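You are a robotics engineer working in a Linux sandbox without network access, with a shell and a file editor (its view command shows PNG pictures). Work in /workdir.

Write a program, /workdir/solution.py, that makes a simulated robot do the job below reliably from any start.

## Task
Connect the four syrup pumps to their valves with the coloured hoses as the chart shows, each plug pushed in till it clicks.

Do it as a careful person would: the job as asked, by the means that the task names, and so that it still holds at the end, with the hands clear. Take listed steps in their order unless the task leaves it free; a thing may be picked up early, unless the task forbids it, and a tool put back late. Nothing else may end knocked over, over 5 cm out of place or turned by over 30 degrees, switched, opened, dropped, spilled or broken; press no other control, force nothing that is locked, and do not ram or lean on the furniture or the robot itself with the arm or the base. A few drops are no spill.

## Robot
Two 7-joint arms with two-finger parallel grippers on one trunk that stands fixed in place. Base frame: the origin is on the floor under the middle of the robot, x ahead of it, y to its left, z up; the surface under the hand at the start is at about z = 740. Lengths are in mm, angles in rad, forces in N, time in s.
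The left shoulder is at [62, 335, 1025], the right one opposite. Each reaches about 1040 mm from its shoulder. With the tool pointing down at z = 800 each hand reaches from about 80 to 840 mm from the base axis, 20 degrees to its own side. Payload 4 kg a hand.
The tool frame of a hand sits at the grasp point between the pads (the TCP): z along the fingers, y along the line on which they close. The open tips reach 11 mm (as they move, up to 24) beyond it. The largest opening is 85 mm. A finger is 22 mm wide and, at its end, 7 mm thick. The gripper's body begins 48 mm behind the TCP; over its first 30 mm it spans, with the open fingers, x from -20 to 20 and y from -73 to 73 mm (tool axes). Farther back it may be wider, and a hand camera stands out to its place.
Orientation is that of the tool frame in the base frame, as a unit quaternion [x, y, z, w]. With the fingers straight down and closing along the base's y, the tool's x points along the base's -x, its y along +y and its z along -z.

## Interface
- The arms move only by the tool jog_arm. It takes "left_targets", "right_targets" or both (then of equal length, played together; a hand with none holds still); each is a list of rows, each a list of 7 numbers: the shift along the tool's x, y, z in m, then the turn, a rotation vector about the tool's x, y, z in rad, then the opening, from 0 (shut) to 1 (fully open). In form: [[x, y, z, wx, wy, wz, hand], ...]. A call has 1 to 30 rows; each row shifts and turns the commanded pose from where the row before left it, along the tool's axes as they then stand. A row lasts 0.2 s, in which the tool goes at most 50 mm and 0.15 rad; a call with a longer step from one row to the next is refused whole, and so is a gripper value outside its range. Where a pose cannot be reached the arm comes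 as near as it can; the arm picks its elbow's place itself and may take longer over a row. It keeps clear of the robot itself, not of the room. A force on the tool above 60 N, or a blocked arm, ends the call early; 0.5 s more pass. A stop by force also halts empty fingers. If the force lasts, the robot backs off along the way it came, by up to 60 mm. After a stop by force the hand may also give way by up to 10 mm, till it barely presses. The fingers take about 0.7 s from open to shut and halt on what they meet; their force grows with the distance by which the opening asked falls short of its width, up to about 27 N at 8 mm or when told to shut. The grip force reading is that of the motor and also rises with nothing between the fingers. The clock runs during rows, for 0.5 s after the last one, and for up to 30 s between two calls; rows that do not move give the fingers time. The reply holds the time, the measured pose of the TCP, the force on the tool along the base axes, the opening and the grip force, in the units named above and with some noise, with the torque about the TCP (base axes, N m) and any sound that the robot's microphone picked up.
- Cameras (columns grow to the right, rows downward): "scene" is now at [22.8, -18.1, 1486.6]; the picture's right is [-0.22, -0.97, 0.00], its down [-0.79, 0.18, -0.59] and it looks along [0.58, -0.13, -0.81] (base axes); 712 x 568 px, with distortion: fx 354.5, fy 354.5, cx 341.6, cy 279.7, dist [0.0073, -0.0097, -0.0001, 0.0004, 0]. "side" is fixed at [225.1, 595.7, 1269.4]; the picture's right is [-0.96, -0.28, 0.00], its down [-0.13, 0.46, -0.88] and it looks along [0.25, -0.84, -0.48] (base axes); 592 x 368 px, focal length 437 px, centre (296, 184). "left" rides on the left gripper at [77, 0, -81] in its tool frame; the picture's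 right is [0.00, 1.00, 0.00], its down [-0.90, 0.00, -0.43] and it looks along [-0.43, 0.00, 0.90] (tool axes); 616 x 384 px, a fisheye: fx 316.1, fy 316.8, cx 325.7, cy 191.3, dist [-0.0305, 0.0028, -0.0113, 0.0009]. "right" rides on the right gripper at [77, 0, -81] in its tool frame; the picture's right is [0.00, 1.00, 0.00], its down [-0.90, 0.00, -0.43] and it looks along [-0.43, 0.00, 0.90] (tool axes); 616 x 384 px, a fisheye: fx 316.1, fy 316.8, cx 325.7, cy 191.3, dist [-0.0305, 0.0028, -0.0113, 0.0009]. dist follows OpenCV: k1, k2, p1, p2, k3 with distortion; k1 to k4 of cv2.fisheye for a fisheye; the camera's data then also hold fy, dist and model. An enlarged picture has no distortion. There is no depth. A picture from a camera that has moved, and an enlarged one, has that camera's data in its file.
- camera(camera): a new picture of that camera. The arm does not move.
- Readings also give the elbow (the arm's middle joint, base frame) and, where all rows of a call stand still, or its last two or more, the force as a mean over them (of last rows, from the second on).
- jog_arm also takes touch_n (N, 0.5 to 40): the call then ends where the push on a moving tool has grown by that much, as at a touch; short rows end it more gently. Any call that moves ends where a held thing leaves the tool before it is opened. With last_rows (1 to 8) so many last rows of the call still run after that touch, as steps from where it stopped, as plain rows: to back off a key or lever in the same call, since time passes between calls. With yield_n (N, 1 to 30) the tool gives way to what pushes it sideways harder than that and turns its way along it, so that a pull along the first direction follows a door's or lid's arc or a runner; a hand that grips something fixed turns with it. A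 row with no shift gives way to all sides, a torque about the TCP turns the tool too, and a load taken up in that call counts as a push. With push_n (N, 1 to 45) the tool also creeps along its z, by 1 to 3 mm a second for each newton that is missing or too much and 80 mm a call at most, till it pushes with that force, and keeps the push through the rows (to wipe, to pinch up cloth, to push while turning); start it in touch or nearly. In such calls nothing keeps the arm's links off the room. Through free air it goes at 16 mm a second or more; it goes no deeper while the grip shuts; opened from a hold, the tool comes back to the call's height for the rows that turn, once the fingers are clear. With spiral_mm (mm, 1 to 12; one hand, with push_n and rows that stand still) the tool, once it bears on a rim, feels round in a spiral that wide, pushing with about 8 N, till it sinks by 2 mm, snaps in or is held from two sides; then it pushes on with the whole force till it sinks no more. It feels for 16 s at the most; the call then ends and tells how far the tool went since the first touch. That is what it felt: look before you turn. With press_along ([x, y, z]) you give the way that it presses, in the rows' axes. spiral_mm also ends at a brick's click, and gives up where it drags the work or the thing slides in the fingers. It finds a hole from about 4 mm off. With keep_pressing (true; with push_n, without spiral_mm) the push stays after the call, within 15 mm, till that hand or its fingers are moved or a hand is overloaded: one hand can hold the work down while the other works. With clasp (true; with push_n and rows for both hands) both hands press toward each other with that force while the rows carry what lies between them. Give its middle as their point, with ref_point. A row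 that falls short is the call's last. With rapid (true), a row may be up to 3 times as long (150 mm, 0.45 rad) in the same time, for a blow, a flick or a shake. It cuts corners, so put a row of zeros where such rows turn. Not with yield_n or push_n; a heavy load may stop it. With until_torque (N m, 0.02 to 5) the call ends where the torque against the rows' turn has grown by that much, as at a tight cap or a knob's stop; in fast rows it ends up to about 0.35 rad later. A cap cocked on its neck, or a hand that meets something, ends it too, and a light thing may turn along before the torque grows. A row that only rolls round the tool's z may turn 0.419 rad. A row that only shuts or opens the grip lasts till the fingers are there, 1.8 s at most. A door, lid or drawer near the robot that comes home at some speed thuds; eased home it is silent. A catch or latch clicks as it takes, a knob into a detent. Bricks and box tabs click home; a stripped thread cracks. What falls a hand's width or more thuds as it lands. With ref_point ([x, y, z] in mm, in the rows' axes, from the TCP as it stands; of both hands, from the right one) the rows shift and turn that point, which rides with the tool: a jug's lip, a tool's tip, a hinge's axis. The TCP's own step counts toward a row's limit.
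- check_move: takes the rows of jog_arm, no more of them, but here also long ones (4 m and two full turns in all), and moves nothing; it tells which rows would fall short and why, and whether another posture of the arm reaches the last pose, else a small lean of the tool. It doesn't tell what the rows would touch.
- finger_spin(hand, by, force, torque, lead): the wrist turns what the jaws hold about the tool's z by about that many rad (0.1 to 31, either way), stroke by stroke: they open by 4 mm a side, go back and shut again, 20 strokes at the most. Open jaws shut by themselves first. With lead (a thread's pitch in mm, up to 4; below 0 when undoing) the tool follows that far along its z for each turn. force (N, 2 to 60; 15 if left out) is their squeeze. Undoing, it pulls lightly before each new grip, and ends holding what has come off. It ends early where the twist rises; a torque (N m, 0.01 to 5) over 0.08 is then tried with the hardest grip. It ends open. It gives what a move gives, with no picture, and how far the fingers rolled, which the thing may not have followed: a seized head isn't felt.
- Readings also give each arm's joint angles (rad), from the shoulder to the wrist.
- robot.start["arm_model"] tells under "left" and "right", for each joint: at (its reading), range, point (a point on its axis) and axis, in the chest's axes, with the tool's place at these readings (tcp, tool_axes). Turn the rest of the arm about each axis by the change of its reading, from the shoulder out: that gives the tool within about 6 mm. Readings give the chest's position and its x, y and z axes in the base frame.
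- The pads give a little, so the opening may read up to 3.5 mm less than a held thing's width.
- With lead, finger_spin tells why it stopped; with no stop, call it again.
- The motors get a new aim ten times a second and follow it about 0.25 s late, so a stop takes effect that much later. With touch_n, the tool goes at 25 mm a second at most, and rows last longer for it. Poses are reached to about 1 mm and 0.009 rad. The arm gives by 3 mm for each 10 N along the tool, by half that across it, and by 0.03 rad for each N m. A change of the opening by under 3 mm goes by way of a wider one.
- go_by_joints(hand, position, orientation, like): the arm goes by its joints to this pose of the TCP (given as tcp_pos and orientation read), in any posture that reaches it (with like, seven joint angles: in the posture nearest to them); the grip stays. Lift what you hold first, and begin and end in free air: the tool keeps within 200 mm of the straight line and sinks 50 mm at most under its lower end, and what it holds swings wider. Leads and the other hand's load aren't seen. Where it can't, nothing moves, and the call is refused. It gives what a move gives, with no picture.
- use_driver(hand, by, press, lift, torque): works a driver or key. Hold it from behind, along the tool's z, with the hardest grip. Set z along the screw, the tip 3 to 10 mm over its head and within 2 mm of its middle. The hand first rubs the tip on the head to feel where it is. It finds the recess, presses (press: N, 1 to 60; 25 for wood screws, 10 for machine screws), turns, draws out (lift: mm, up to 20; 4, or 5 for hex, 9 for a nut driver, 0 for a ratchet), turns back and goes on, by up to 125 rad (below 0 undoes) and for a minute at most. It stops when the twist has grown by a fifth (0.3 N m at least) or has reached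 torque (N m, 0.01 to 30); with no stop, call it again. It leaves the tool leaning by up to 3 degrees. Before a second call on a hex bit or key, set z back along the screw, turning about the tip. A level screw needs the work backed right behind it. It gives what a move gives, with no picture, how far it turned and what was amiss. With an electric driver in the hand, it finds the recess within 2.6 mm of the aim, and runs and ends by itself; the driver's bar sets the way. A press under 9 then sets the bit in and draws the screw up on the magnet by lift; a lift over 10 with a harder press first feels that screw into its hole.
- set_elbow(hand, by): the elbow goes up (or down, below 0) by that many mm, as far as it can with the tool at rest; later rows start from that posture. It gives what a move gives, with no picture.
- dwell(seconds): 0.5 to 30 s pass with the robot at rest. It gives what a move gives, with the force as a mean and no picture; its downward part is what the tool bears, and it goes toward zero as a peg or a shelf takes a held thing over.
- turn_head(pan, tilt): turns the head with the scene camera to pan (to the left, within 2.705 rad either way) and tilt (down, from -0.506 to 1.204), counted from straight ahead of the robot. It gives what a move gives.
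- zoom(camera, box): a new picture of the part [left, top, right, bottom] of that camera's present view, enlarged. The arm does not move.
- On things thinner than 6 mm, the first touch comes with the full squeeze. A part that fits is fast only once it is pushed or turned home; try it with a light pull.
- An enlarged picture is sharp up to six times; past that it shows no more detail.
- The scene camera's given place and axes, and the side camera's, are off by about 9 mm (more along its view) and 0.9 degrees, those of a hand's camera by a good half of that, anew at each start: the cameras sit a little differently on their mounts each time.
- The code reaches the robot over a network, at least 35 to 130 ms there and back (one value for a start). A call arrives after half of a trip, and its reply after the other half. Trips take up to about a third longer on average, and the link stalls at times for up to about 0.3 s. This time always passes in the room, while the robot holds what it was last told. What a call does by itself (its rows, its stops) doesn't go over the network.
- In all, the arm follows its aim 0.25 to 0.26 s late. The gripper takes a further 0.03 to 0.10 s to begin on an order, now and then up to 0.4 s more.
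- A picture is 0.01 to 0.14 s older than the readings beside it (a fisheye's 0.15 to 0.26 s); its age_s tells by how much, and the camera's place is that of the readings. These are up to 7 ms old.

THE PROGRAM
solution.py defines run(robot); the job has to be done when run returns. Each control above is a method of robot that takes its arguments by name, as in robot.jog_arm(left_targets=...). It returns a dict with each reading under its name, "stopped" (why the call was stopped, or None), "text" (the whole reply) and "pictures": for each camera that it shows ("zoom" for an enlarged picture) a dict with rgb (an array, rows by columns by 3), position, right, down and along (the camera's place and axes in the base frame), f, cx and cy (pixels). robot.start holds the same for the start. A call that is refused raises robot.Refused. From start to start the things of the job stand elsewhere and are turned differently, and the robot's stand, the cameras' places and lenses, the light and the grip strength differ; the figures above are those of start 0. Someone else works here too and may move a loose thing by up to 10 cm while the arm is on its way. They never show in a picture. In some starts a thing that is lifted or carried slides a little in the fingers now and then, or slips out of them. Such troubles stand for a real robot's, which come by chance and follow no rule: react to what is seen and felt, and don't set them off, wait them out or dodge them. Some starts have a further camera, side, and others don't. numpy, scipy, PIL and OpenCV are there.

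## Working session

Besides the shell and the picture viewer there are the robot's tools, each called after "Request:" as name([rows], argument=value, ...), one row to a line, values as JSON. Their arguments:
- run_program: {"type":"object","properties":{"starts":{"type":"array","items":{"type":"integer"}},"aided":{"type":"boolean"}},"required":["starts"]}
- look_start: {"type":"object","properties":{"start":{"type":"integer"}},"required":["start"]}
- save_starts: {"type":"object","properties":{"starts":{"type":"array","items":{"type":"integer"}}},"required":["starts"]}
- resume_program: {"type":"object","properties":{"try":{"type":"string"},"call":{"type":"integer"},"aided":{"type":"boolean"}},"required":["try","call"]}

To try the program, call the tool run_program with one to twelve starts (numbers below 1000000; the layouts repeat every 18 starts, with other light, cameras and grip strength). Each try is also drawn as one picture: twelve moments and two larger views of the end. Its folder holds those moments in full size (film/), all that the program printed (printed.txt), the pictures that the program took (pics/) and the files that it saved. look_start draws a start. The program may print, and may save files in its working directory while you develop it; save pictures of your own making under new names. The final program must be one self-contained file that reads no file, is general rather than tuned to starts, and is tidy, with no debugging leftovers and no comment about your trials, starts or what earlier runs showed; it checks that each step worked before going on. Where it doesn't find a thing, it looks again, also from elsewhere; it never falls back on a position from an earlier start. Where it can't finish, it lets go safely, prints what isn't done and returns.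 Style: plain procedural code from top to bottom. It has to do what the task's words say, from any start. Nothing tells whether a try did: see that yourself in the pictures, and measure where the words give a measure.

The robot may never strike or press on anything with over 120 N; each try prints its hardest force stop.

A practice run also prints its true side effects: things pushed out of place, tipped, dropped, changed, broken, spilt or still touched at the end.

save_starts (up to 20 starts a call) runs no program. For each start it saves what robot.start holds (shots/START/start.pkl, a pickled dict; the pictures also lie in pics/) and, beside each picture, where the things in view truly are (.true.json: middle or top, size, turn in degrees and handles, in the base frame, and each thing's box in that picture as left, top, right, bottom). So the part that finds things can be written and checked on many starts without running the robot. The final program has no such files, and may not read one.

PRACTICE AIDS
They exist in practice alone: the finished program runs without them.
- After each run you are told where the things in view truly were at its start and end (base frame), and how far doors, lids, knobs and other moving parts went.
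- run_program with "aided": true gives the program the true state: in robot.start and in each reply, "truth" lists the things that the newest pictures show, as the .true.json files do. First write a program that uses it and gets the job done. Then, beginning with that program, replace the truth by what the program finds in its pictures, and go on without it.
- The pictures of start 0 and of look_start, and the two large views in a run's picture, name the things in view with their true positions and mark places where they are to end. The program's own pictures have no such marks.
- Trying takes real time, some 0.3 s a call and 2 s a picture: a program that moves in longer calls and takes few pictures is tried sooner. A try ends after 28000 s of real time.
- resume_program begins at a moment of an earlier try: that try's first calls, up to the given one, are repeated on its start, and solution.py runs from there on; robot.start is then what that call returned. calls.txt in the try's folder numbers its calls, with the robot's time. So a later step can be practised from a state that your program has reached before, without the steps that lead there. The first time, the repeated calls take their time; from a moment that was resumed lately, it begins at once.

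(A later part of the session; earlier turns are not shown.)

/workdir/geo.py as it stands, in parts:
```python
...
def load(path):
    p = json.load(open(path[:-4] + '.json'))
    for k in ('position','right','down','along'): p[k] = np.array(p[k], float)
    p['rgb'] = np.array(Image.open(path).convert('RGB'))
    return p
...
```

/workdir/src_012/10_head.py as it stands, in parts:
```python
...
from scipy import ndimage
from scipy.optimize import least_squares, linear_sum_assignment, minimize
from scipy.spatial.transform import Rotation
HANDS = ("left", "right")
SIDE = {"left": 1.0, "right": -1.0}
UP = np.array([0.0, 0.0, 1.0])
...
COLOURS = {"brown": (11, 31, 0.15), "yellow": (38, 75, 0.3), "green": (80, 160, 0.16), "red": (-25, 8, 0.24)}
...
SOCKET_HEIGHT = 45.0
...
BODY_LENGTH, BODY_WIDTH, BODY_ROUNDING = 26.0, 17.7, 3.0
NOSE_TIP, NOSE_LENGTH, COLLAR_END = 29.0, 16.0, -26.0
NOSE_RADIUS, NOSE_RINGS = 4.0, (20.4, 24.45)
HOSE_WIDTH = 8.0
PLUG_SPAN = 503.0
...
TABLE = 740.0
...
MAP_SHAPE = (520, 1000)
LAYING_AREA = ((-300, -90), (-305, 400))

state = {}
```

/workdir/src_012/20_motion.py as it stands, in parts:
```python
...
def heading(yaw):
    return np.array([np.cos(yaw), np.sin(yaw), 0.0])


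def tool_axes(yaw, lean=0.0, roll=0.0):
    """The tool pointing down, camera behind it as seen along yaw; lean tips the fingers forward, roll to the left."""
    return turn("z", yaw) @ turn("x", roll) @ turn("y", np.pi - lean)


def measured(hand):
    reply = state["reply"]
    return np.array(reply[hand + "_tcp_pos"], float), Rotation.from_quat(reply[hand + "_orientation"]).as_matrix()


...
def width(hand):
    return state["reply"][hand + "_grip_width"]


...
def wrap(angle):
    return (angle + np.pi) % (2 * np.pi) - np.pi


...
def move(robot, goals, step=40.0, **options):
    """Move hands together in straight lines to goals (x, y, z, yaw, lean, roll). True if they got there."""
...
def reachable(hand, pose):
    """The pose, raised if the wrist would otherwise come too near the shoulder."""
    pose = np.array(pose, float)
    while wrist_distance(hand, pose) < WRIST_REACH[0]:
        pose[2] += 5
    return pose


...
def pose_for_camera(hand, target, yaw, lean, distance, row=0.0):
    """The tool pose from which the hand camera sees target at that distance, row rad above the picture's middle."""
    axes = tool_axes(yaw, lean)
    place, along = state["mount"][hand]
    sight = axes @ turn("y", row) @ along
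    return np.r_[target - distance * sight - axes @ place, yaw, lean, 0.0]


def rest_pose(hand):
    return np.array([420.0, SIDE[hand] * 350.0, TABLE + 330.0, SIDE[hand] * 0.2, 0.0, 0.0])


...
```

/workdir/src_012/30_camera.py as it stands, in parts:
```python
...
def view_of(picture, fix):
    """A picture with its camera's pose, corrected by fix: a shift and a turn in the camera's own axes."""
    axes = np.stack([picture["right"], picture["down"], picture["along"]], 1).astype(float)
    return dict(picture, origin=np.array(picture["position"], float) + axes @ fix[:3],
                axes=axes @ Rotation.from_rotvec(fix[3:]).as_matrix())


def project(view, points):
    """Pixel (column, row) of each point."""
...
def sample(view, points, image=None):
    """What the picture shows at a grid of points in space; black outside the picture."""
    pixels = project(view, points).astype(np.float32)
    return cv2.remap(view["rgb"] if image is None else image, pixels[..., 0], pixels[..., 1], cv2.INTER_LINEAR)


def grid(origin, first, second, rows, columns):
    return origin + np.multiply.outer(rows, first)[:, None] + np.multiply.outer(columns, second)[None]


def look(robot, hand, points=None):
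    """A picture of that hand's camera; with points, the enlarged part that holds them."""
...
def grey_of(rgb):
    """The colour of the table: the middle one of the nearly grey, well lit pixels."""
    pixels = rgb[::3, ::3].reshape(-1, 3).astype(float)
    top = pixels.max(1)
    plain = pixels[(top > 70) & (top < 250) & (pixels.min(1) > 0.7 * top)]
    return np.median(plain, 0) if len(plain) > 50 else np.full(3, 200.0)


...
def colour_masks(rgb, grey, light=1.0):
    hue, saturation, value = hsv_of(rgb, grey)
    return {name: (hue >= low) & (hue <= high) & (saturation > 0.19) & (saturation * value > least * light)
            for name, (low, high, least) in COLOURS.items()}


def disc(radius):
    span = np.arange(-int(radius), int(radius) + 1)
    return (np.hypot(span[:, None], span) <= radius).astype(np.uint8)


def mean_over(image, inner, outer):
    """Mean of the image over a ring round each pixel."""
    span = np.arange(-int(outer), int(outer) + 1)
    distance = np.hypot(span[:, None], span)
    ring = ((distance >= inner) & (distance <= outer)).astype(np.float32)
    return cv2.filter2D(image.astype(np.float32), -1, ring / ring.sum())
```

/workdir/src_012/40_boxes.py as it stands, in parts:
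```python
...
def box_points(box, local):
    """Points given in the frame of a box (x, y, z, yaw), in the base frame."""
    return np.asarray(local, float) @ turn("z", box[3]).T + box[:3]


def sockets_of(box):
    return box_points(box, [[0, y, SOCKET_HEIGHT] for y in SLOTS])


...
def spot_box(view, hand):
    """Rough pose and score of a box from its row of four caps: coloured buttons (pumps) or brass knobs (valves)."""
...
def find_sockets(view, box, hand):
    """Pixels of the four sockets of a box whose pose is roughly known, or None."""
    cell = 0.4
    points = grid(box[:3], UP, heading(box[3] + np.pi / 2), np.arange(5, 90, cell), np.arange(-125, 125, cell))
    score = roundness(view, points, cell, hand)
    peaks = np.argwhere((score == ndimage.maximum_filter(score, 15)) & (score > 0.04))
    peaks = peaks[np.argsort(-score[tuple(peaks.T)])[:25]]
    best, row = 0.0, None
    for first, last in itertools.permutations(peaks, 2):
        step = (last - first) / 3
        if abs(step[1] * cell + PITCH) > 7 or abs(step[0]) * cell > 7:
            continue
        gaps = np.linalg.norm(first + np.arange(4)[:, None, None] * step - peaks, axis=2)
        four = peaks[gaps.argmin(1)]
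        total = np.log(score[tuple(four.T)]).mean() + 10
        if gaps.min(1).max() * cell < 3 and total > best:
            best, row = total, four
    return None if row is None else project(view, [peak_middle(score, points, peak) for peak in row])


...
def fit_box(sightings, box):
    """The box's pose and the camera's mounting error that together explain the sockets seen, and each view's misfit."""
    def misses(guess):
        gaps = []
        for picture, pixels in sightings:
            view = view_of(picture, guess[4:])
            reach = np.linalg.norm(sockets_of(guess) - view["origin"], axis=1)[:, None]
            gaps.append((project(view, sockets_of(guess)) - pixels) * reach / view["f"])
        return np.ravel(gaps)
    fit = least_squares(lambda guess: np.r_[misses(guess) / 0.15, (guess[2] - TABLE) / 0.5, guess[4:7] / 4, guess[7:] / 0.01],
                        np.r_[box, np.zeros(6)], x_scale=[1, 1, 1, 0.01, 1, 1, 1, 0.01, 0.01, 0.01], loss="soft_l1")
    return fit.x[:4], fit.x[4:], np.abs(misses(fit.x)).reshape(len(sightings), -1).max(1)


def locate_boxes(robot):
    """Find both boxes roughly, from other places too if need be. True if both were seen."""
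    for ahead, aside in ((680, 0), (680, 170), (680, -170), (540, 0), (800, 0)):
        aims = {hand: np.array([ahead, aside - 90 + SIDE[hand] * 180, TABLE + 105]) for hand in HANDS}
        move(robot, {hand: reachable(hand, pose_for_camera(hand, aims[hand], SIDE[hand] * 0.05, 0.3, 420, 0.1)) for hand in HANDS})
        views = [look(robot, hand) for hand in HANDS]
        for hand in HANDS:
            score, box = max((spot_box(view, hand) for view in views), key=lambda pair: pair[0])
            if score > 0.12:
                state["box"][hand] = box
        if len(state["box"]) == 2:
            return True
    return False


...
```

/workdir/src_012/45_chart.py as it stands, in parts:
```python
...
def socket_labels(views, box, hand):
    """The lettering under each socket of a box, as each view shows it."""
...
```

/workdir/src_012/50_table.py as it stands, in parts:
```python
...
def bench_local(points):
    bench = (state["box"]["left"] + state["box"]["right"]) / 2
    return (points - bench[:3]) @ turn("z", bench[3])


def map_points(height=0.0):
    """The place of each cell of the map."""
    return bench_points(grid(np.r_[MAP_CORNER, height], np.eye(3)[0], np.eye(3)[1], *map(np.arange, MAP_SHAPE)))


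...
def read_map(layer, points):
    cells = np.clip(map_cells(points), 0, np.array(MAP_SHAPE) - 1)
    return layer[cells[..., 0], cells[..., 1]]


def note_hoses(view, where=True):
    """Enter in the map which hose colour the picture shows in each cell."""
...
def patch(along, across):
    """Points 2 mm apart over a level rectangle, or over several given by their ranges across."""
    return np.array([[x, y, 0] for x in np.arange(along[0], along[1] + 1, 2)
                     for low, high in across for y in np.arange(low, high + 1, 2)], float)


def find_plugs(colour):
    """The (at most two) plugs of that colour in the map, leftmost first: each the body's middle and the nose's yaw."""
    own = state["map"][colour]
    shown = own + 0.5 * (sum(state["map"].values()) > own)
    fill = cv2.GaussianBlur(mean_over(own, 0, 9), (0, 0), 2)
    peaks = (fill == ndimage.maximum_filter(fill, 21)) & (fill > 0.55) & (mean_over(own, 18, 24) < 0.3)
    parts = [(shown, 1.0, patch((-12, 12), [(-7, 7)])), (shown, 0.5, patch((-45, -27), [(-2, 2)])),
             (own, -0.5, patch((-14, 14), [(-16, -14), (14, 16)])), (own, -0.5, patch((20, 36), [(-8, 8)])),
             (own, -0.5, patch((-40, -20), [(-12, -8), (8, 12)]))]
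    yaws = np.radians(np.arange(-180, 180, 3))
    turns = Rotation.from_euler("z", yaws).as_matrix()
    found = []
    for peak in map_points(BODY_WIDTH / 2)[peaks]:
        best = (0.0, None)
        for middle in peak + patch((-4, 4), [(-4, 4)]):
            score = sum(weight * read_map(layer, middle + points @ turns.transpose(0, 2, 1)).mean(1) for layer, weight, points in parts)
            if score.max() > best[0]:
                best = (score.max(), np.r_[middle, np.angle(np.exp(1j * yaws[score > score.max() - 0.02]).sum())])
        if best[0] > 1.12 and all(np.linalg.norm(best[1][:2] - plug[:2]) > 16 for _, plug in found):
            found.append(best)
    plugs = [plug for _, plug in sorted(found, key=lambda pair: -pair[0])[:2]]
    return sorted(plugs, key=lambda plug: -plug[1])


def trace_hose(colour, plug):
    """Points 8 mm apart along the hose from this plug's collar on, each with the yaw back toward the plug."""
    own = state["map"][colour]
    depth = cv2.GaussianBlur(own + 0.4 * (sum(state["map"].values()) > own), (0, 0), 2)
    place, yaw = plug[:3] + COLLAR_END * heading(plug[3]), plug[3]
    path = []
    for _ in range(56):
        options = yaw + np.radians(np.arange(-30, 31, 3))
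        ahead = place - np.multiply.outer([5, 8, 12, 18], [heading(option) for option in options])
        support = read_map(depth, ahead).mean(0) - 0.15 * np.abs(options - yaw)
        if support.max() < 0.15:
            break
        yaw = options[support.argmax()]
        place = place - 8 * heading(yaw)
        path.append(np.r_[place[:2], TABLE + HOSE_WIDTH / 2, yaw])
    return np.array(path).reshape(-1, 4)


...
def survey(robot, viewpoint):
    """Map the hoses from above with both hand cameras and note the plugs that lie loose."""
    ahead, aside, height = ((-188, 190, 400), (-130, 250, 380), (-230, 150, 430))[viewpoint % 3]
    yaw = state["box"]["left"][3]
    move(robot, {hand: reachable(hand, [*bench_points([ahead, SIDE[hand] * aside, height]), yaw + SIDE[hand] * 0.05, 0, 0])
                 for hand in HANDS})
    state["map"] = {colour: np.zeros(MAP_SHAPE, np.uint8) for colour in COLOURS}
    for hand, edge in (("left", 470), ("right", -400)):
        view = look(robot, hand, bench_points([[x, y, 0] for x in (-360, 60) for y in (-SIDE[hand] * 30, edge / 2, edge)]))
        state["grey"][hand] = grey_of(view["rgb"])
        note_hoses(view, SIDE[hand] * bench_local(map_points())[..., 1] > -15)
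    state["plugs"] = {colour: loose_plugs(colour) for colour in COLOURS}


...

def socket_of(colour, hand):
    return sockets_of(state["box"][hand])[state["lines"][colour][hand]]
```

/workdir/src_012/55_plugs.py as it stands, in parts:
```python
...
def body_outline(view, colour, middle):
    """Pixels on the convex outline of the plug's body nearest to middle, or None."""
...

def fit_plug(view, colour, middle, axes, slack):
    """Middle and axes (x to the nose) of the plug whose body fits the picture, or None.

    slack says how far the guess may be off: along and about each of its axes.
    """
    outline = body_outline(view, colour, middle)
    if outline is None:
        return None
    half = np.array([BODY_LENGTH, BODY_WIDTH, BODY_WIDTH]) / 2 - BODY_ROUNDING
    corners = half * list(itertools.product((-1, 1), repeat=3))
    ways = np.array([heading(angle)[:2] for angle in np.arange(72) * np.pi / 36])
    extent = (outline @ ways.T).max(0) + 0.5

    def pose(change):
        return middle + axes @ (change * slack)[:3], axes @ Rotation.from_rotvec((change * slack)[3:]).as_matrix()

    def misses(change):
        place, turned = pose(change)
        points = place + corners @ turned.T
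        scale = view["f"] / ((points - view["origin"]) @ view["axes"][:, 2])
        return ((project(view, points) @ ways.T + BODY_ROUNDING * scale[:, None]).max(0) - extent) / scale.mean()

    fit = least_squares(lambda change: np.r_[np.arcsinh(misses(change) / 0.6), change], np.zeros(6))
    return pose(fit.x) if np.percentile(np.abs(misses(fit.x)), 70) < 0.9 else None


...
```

View /workdir/v/s.png

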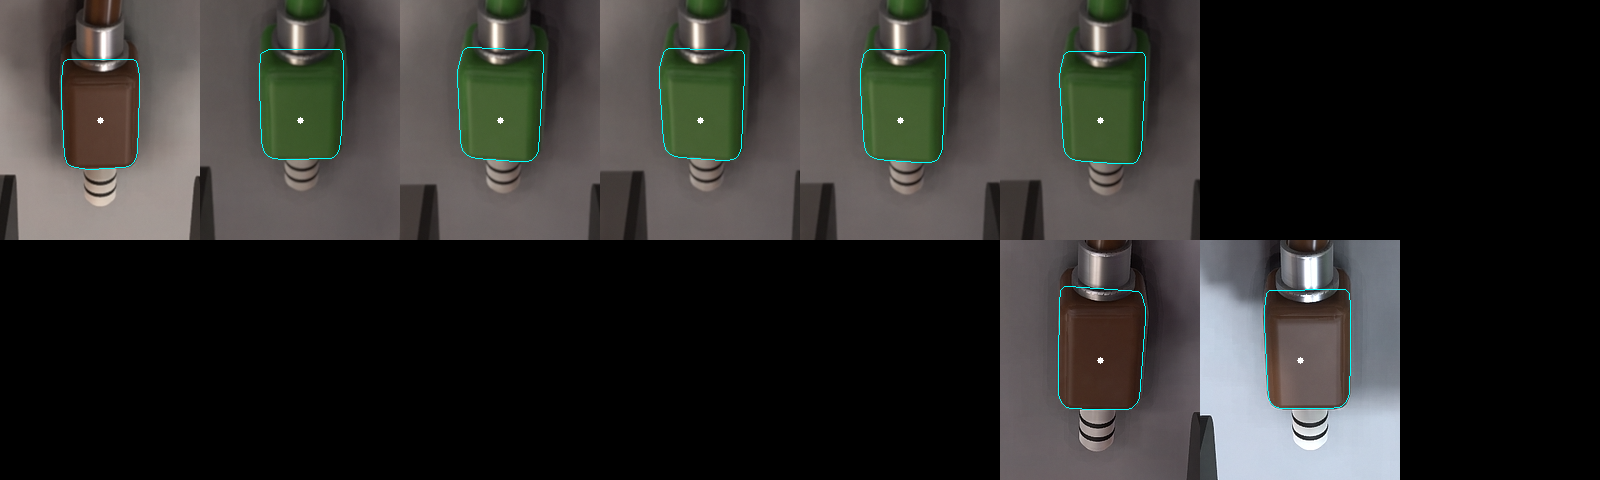

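```bash
cd /workdir; python3 - <<'E'
import re
def sub(path, old, new):
    s=open(path).read(); assert s.count(old)==1,(path,old[:40],s.count(old)); open(path,'w').write(s.replace(old,new))
def between(path, a, b, new):
    s=open(path).read(); i=s.index(a); j=len(s) if b is None else s.index(b,i); open(path,'w').write(s[:i]+new+s[j:])
open('ed.py','w').write('''def sub(path, old, new):
    s=open(path).read(); assert s.count(old)==1,(path,old[:40],s.count(old)); open(path,'w').write(s.replace(old,new))
def between(path, a, b, new):
    s=open(path).read(); i=s.index(a); j=len(s) if b is None else s.index(b,i); open(path,'w').write(s[:i]+new+s[j:])
''')
sub('src/10_head.py', ', linear_sum_assignment, minimize', ', linear_sum_assignment')
sub('src/10_head.py', 'NOSE_RADIUS, NOSE_RINGS = 4.0, (20.4, 24.45)', 'NOSE_RADIUS, LAST_RING = 4.0, 24.45')
sub('src/10_head.py', 'LAYING_AREA = ((-300, -90), (-305, 400))', 'PLUG_AREA = ((-355, 30), (-365, 450))\nLAYING_AREA = ((-300, -90), (-305, 390))')
sub('src/20_motion.py', '''def tool_axes(''', '''def unit(vector):
    return vector / np.linalg.norm(vector)


def other_hand(hand):
    return HANDS[hand == "left"]


def tool_axes(''')
sub('src/40_boxes.py', 'np.arange(5, 90, cell), np.arange(-125, 125, cell))', 'np.arange(-30, 125, cell), np.arange(-135, 135, cell))')
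sub('src/40_boxes.py', 'guess[4:7] / 4,', 'guess[4:7] / [4, 4, 8],')
between('src/40_boxes.py', 'def locate_boxes', None, '''def spot_boxes(robot, hands, ahead, aside):
    """Look down on the boxes with both hand cameras. Returns the rough pose of each one seen, by the hand that serves it."""
    aims = {hand: np.array([ahead, aside + SIDE[hand] * 180, TABLE + 105]) for hand in HANDS}
    move(robot, {hand: reachable(hand, pose_for_camera(hand, aims[hand], SIDE[hand] * 0.05, 0.3, 420, 0.1)) for hand in HANDS})
    views = [look(robot, hand) for hand in HANDS]
    spotted = {hand: max((spot_box(view, hand) for view in views), key=lambda pair: pair[0]) for hand in hands}
    return {hand: box for hand, (score, box) in spotted.items() if score > 0.12}


def measure_box(robot, hand, rough):
    """Measure a box and calibrate this hand's camera on its sockets. Returns the labels under them, or None."""
    move(robot, {other_hand(hand): rest_pose(other_hand(hand))})
    box, sightings = rough, []
    for yaw, lean, distance, row in ((0.05, 0.5, 220, 0.05), (0.75, 0.45, 240, 0.05), (0.4, 0.25, 330, 0.0),
                                     (0.05, 0.0, 240, -0.05), (0.05, 0.4, 300, 0.0), (0.5, 0.3, 260, 0.05),
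                                     (0.25, 0.55, 250, 0.1), (0.9, 0.3, 300, 0.0)):
        move(robot, {hand: pose_for_camera(hand, sockets_of(rough).mean(0), rough[3] + SIDE[hand] * yaw, lean, distance, row)})
        view = look(robot, hand, box_points(box, [[0, y, z] for y in (-118, 118) for z in (0, 70)]))
        pixels = find_sockets(view, box, hand)
        if pixels is None:
            continue
        sightings.append((view, pixels))
        fitted, fix, misfits = fit_box(sightings, rough)
        if misfits.max() > 1.3 or np.linalg.norm(fitted[:3] - rough[:3]) > 50:
            del sightings[misfits.argmax()]
            continue
        box = fitted
        if len(sightings) == 4:
            state["box"][hand], state["fix"][hand] = box, fix
            return socket_labels([view_of(view, fix) for view, _ in sightings], box, hand)
    return None


def find_boxes(robot):
    """Find and measure both boxes, from other places too if need be. Returns their labels by hand, or None."""
    labels = {}
    for ahead, aside in ((680, -90), (680, 80), (680, -260), (540, -90), (800, -90)):
        for hand, rough in spot_boxes(robot, [hand for hand in HANDS if hand not in state["box"]], ahead, aside).items():
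            labels[hand] = measure_box(robot, hand, rough)
        if len(state["box"]) == 2:
            return labels
    return None
''')
# ---- table
between('src/50_table.py', 'def find_plugs', 'def trace_hose', '''def bulky_things():
    """The cells of the map taken by coloured things too large to be a hose or a plug."""
    return np.max([cv2.morphologyEx(layer, cv2.MORPH_OPEN, np.ones((36, 36), np.uint8)) for layer in state["map"].values()], 0)


def find_plugs(colour, where):
    """The plugs of that colour in these cells of the map, clearest first: each the body's middle and the nose's yaw."""
    own = state["map"][colour]
    shown = own + 0.5 * (sum(state["map"].values()) > own)
    fill = cv2.GaussianBlur(mean_over(own, 0, 9), (0, 0), 2)
    peaks = (fill == ndimage.maximum_filter(fill, 21)) & (fill > 0.55) & (mean_over(own, 18, 24) < 0.3) & where
    parts = [(shown, 1.0, patch((-12, 12), [(-7, 7)])), (shown, 0.5, patch((-45, -27), [(-2, 2)])),
             (own, -0.5, patch((-14, 14), [(-16, -14), (14, 16)])), (own, -0.5, patch((20, 36), [(-8, 8)])),
             (own, -0.5, patch((-40, -20), [(-12, -8), (8, 12)]))]
    yaws = np.radians(np.arange(-180, 180, 3))
    turns = Rotation.from_euler("z", yaws[:, None]).as_matrix()
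    found = []
    for peak in map_points(BODY_WIDTH / 2)[peaks]:
        if any(np.linalg.norm(peak[:2] - plug[:2]) < 16 for _, plug in found):
            continue
        middles = peak + patch((-4, 4), [(-4, 4)])
        score = sum(weight * read_map(layer, middles[:, None, None] + points @ turns.transpose(0, 2, 1)).mean(2)
                    for layer, weight, points in parts)
        best = score.max(1).argmax()
        if score.max() > 1.12:
            found.append((score.max(), np.r_[middles[best], np.angle(np.exp(1j * yaws[score[best] > score.max() - 0.02]).sum())]))
    return [plug for _, plug in sorted(found, key=lambda pair: -pair[0])]


''')
between('src/50_table.py', '    state["plugs"] = {colour: loose', 'def socket_of', '''    state["plugs"] = {colour: loose_plugs(colour) for colour in waiting()}


def waiting():
    """The colours of the hoses that are not connected yet."""
    return [colour for colour in COLOURS if colour not in state["connected"]]


def loose_plugs(colour):
    """The plugs of that colour that lie on the table, by the hand that is to take them."""
    cells = bench_local(map_points())[..., :2]
    low, high = np.transpose(PLUG_AREA)
    plugs = find_plugs(colour, ((cells > low) & (cells < high)).all(2) & (cv2.dilate(bulky_things(), disc(15)) == 0))
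    for pair in itertools.combinations(plugs, 2):
        if np.linalg.norm(pair[0][:2] - pair[1][:2]) < PLUG_SPAN + 25:
            return dict(zip(HANDS, sorted(pair, key=lambda plug: -plug[1])))
    return {HANDS[int(bench_local(plug[:3])[1] < 0)]: plug for plug in plugs[:1]}


''')
sub('src/50_table.py', '''        state["grey"][hand] = grey_of(view["rgb"])
''', '')
# ---- plugs
between('src/55_plugs.py', 'def fit_plug', None, '''def fit_plug(view, colour, plug):
    """The lying plug (x, y, z, yaw) near this one whose front and sides fit the picture, or None."""
    outline = body_outline(view, colour, plug[:3])
    if outline is None:
        return None
    half = np.array([BODY_LENGTH, BODY_WIDTH, BODY_WIDTH]) / 2 - BODY_ROUNDING
    corners = half * list(itertools.product((-1, 1), repeat=3))
    ahead = project(view, plug[:3] + heading(plug[3])) - project(view, plug[:3])
    ways = np.array([heading(np.arctan2(ahead[1], ahead[0]) + angle)[:2] for angle in np.radians(np.arange(-110, 111, 5))])
    extent = (outline @ ways.T).max(0) + 0.5
    slack = np.array([8, 8, 0, 0.2])

    def misses(change):
        points = box_points(plug + change * slack, corners)
        scale = view["f"] / ((points - view["origin"]) @ view["axes"][:, 2])
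        return ((project(view, points) @ ways.T + BODY_ROUNDING * scale[:, None]).max(0) - extent) / scale.mean()

    fit = least_squares(lambda change: np.r_[np.arcsinh(misses(change) / 0.6), change], np.zeros(4))
    return plug + fit.x * slack if np.percentile(np.abs(misses(fit.x)), 70) < 1.2 else None


def around(middle, reach):
    return middle + reach * np.array(list(itertools.product((-1, 1), (-1, 1), (0,))))


def inspect_plug(robot, hand, colour, plug):
    """The exact place of a plug that lies near the one given, or None; the map round it is renewed."""
    view = look(robot, hand, around(plug[:3], 55))
    distance = np.linalg.norm(map_points() - plug[:3], axis=2)
    note_hoses(view, distance < 70)
    near = find_plugs(colour, distance < 40)
    if not near:
        return None
    fit = fit_plug(view, colour, near[0])
    return near[0] if fit is None else fit


def find_nose(view, ring, axes):
    """Look for the last ring of a held plug's nose, whose top is expected at ring; the plug's axes have x to the nose.

    Returns how far it shows from there, across the line of sight, and how far the nose is tipped up; or None.
    The tip is told by how much of the nose the body's front edge hides.
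    """
    sight = unit(ring - view["origin"])
    ahead, slant = unit(np.cross(sight, axes[:, 1])), np.arcsin(sight @ axes[:, 0])
    cell = 0.1
    rows, columns = np.arange(-20, 14, cell), np.arange(-12, 12, cell)
    points = grid(ring, ahead, axes[:, 1], rows, columns)
    rgb = np.log(cv2.GaussianBlur(sample(view, points), (0, 0), 1.5).astype(np.float32) + 12)
    shade, saturation = rgb.min(2), np.ptp(rgb, axis=2)

    def moved(image, forward, aside=0.0):
        return np.roll(image, (-round(forward / cell), -round(aside / cell)), (0, 1))

    def band(along):
        return np.mean([moved(shade, along * np.cos(slant) + NOSE_RADIUS * (np.cos(angle) - 1) * np.sin(slant),
                              NOSE_RADIUS * np.sin(angle)) for angle in np.linspace(-1, 1, 9)], 0)

    score = (np.min([band(along) for along in (-1.5, 1.8, 3.2)], 0) - band(0)) * np.outer(np.abs(rows) < 10, np.abs(columns) < 5)
    row, column = np.unravel_index(score.argmax(), score.shape)
    print("nose", round(float(score.max()), 2))
    if score.max() < 0.35:
        return None
    gaps = rows[row] - rows
    edge = (moved(saturation, -0.5) - moved(saturation, 0.5))[:, np.abs(columns - columns[column]) < 6].mean(1)
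    slants = np.linspace(1.3, 0.4, 50)
    shown = ((LAST_RING - BODY_LENGTH / 2 + BODY_ROUNDING) * np.cos(slants)
             - (BODY_WIDTH / 2 - BODY_ROUNDING - NOSE_RADIUS) * np.sin(slants) - EDGE_ROUNDING)
    seen_slant = np.interp(gaps[(edge * (gaps > 0.3) * (gaps < 9)).argmax()], shown, slants)
    return points[row, column] - ring, np.arcsin(unit(points[row, column] - view["origin"]) @ axes[:, 0]) - seen_slant


def held_plug(hand):
    """The middle of the held plug's body and its axes (x to the nose), in the base frame."""
    place, axes = measured(hand)
    held = state["held"][hand]
    return place + axes @ held["middle"], axes @ tool_axes(0, held["lean"]).T


def held_ring(hand):
    middle, axes = held_plug(hand)
    return middle + axes @ [LAST_RING, 0, NOSE_RADIUS]


def inspect_held(robot, hand, also=(), lying=False):
    """Look at the held plug and note how it sits in the fingers. Returns the picture, or None if the hold is lost.

    A plug still lying on the table is at a known height, so only its tilt and its place along its axis are corrected.
    """
    if not holding(hand):
        return None
    held, expected = state["held"][hand], held_ring(hand)
    view = look(robot, hand, np.vstack([around(expected, 20), *also]))
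    found = find_nose(view, expected, held_plug(hand)[1])
    if found is None:
        return None
    shift, tipped = found
    held["lean"] -= tipped
    held["middle"] += measured(hand)[1].T @ UP * lying * BODY_LENGTH / 3 * abs(tipped)
    axes = held_plug(hand)[1]
    across = unit(np.cross(expected - view["origin"], axes[:, 1]))
    way = axes[:, 0] if lying else across
    slid = (expected + shift - held_ring(hand)) @ across / (way @ across)
    held["middle"] += measured(hand)[1].T @ way * slid
    held["aside"] = shift @ axes[:, 1]
    print("held", hand, "tipped", round(np.degrees(tipped), 1), "slid", round(slid, 1), "aside", round(held["aside"], 1))
    return view if abs(slid) < (8 if lying else 12) else None


def holding(hand):
    return hand in state["held"] and abs(width(hand) - BODY_WIDTH) < 3.5


def gaps_at_sockets(robot, hand):
    """Look down along the front of a box. Returns how far each plug found at its socket stands off the front."""
    box = state["box"][hand]
    camera = state["mount"][hand][0]
    move(robot, {other_hand(hand): rest_pose(other_hand(hand)),
                 hand: np.r_[box_points(box, [camera[0] - 16, 0, 215]), box[3], 0, 0]})
    view = look(robot, hand, box_points(box, [[x, y, SOCKET_HEIGHT] for x in (-70, 20) for y in (-110, 110)]))
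    grey, along, gaps = grey_of(view["rgb"]), np.arange(-50, 6, 0.2), {}
    for colour in COLOURS:
        top = grid(socket_of(colour, hand) + (BODY_WIDTH / 2 - 2) * UP, heading(box[3]), heading(box[3] + np.pi / 2),
                   along, np.array([-6, -5, 5, 6.0]))
        body = along[colour_masks(sample(view, top), grey, 0.6)[colour].mean(1) > 0.6]
        if len(body) * 0.2 > 0.7 * BODY_LENGTH:
            gaps[colour] = -BODY_LENGTH / 2 - np.percentile(body, [10, 90]).mean()
    return gaps
''')
sub('src/10_head.py', 'NOSE_TIP, NOSE_LENGTH', 'EDGE_ROUNDING = 2.35\nNOSE_TIP, NOSE_LENGTH')
E
cat > t23.py <<'E'
from lib import *
import builtins
def print(*a): pass
P=builtins.print
L=pickle.load(open('data/lying.pkl','rb')); D=[]; last={}; diffs=[]
for d in L:
    v=dict(d['view'],rgb=cv2.imdecode(d['view']['rgb'],1)); plug=np.r_[d['middle'],np.arctan2(d['axes'][1,0],d['axes'][0,0])]
    f=fit_plug(v,d['colour'],plug); r=d['result']
    if f is None: P('none',d['run'],d['n'],end='; '); continue
    if r is not None: D.append(np.r_[d['axes'].T@(f[:3]-r[0]),np.degrees(wrap(f[3]-np.arctan2(r[1][1,0],r[1][0,0])))])
    key=(d['run'],d['colour'],round(np.sign(np.sin(plug[3]))))
    if 'hover' in d['who']: last[key]=f
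    elif key in last: h=last.pop(key); diffs.append(np.r_[d['axes'].T@(f[:3]-h[:3]),np.degrees(wrap(f[3]-h[3]))])
P('new-old',np.mean(D,0),np.std(D,0)); P('take-hover',np.mean(diffs,0),np.std(diffs,0),np.abs(diffs).max(0))
H=pickle.load(open('data/held.pkl','rb')); R={}
for d in H:
    v=dict(d['view'],rgb=cv2.imdecode(d['view']['rgb'],1)); ring=d['middle']+d['axes']@[LAST_RING,0,NOSE_RADIUS]
    f=find_nose(v,ring,d['axes'])
    if f is None: P('no nose',d['run'],d['n']); continue
    across=unit(np.cross(ring-v['origin'],d['axes'][:,1]))
    R.setdefault((d['hand'],'line_up' in d['who']),[]).append((np.degrees(f[1]),f[0]@across,across@d['axes'][:,0]))
for k,v in R.items(): v=np.array(v); P(k,np.median(v,0),np.percentile(v[:,0],[0,10,25,75,90,100]))
E
python3 t23.py
```

```text
none 012_start3 234; none 012_start3 239; none 012_start3 244; none 012_start3 249; none 012_start3 254; none 012_start3 259; none 012_start3 264; new-old [-0.7   0.04  0.19  0.08] [0.83 0.11 0.21 0.4 ]
take-hover [-0.17  0.13  0.   -0.09] [0.87 0.45 0.   0.62] [3.77 1.85 0.   2.36]
nose 1.12
nose 1.09
nose 1.15
nose 0.98
nose 1.15
nose 1.1
nose 1.17
nose 0.96
nose 1.1
nose 1.08
nose 1.14
nose 0.99
nose 1.17
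nose 1.05
nose 1.24
nose 0.91
nose 1.14
nose 1.08
nose 1.19
nose 0.88
nose 1.13
nose 1.11
nose 1.17
nose 0.96
nose 1.18
nose 1.09
nose 1.19
nose 0.91
nose 1.14
nose 1.05
nose 1.17
nose 0.83
nose 1.12
nose 1.03
nose 1.17
nose 0.85
nose 1.14
nose 1.01
nose 1.22
nose 0.86
nose 1.04
nose 0.96
nose 0.91
nose 0.88
nose 0.92
nose 1.14
nose 1.16
nose 1.15
nose 1.16
nose 1.15
nose 0.93
nose 1.18
nose 0.58
nose 0.57
nose 0.56
nose 1.03
nose 1.11
nose 1.14
nose 0.93
nose 1.08
nose 1.18
nose 1.14
nose 0.99
nose 1.08
nose 1.25
nose 1.15
nose 1.25
nose 1.27
nose 1.25
nose 1.08
nose 1.12
nose 1.18
nose 1.02
nose 1.12
nose 1.08
nose 1.18
nose 0.89
nose 1.13
nose 1.07
nose 1.21
nose 1.09
nose 1.12
nose 0.99
nose 1.23
nose 0.96
nose 1.14
nose 1.09
nose 1.22
nose 0.92
nose 1.17
nose 1.1
nose 1.32
nose 0.93
nose 1.18
nose 0.92
nose 1.19
nose 1.08
nose 1.16
nose 1.06
nose 1.21
nose 0.99
nose 1.15
nose 1.13
nose 1.18
nose 0.94
nose 1.12
nose 1.11
nose 1.14
nose 0.93
nose 1.13
nose 1.06
nose 1.18
nose 1.07
nose 1.13
nose 1.12
nose 1.3
nose 0.95
nose 1.12
nose 1.16
nose 1.17
nose 1.03
nose 1.11
nose 1.11
nose 1.13
nose 0.93
nose 1.07
nose 0.95
nose 1.01
nose 0.67
nose 1.19
nose 1.21
nose 1.24
nose 1.27
nose 1.13
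nose 1.07
nose 1.21
nose 1.07
nose 1.12
nose 1.16
nose 1.14
nose 1.02
nose 1.06
nose 1.11
nose 1.07
nose 1.02
nose 1.07
nose 1.04
nose 1.06
nose 0.9
nose 1.08
nose 1.03
nose 1.12
nose 0.88
nose 1.05
nose 1.09
nose 1.05
nose 0.95
nose 1.04
nose 1.05
nose 1.21
nose 0.96
nose 1.2
nose 0.96
nose 1.28
nose 0.71
nose 1.14
nose 0.98
nose 1.2
nose 0.84
nose 1.17
nose 0.98
nose 1.25
nose 0.88
nose 1.16
nose 0.95
nose 1.25
nose 1.1
nose 0.87
('left', False) [-0.84 -0.9   0.54] [-6.54 -1.54 -1.28 -0.34  0.05  4.83]
('right', False) [-0.86 -0.95  0.55] [-7.32 -1.7  -1.26 -0.73 -0.32  5.96]
('left', True) [ 0.17 -1.    0.54] [-5.88 -3.86 -0.37  0.79  1.47  6.13]
('right', True) [-0.73 -1.35  0.56] [-11.39 -11.11  -6.49  -0.21   2.06   7.38]
```

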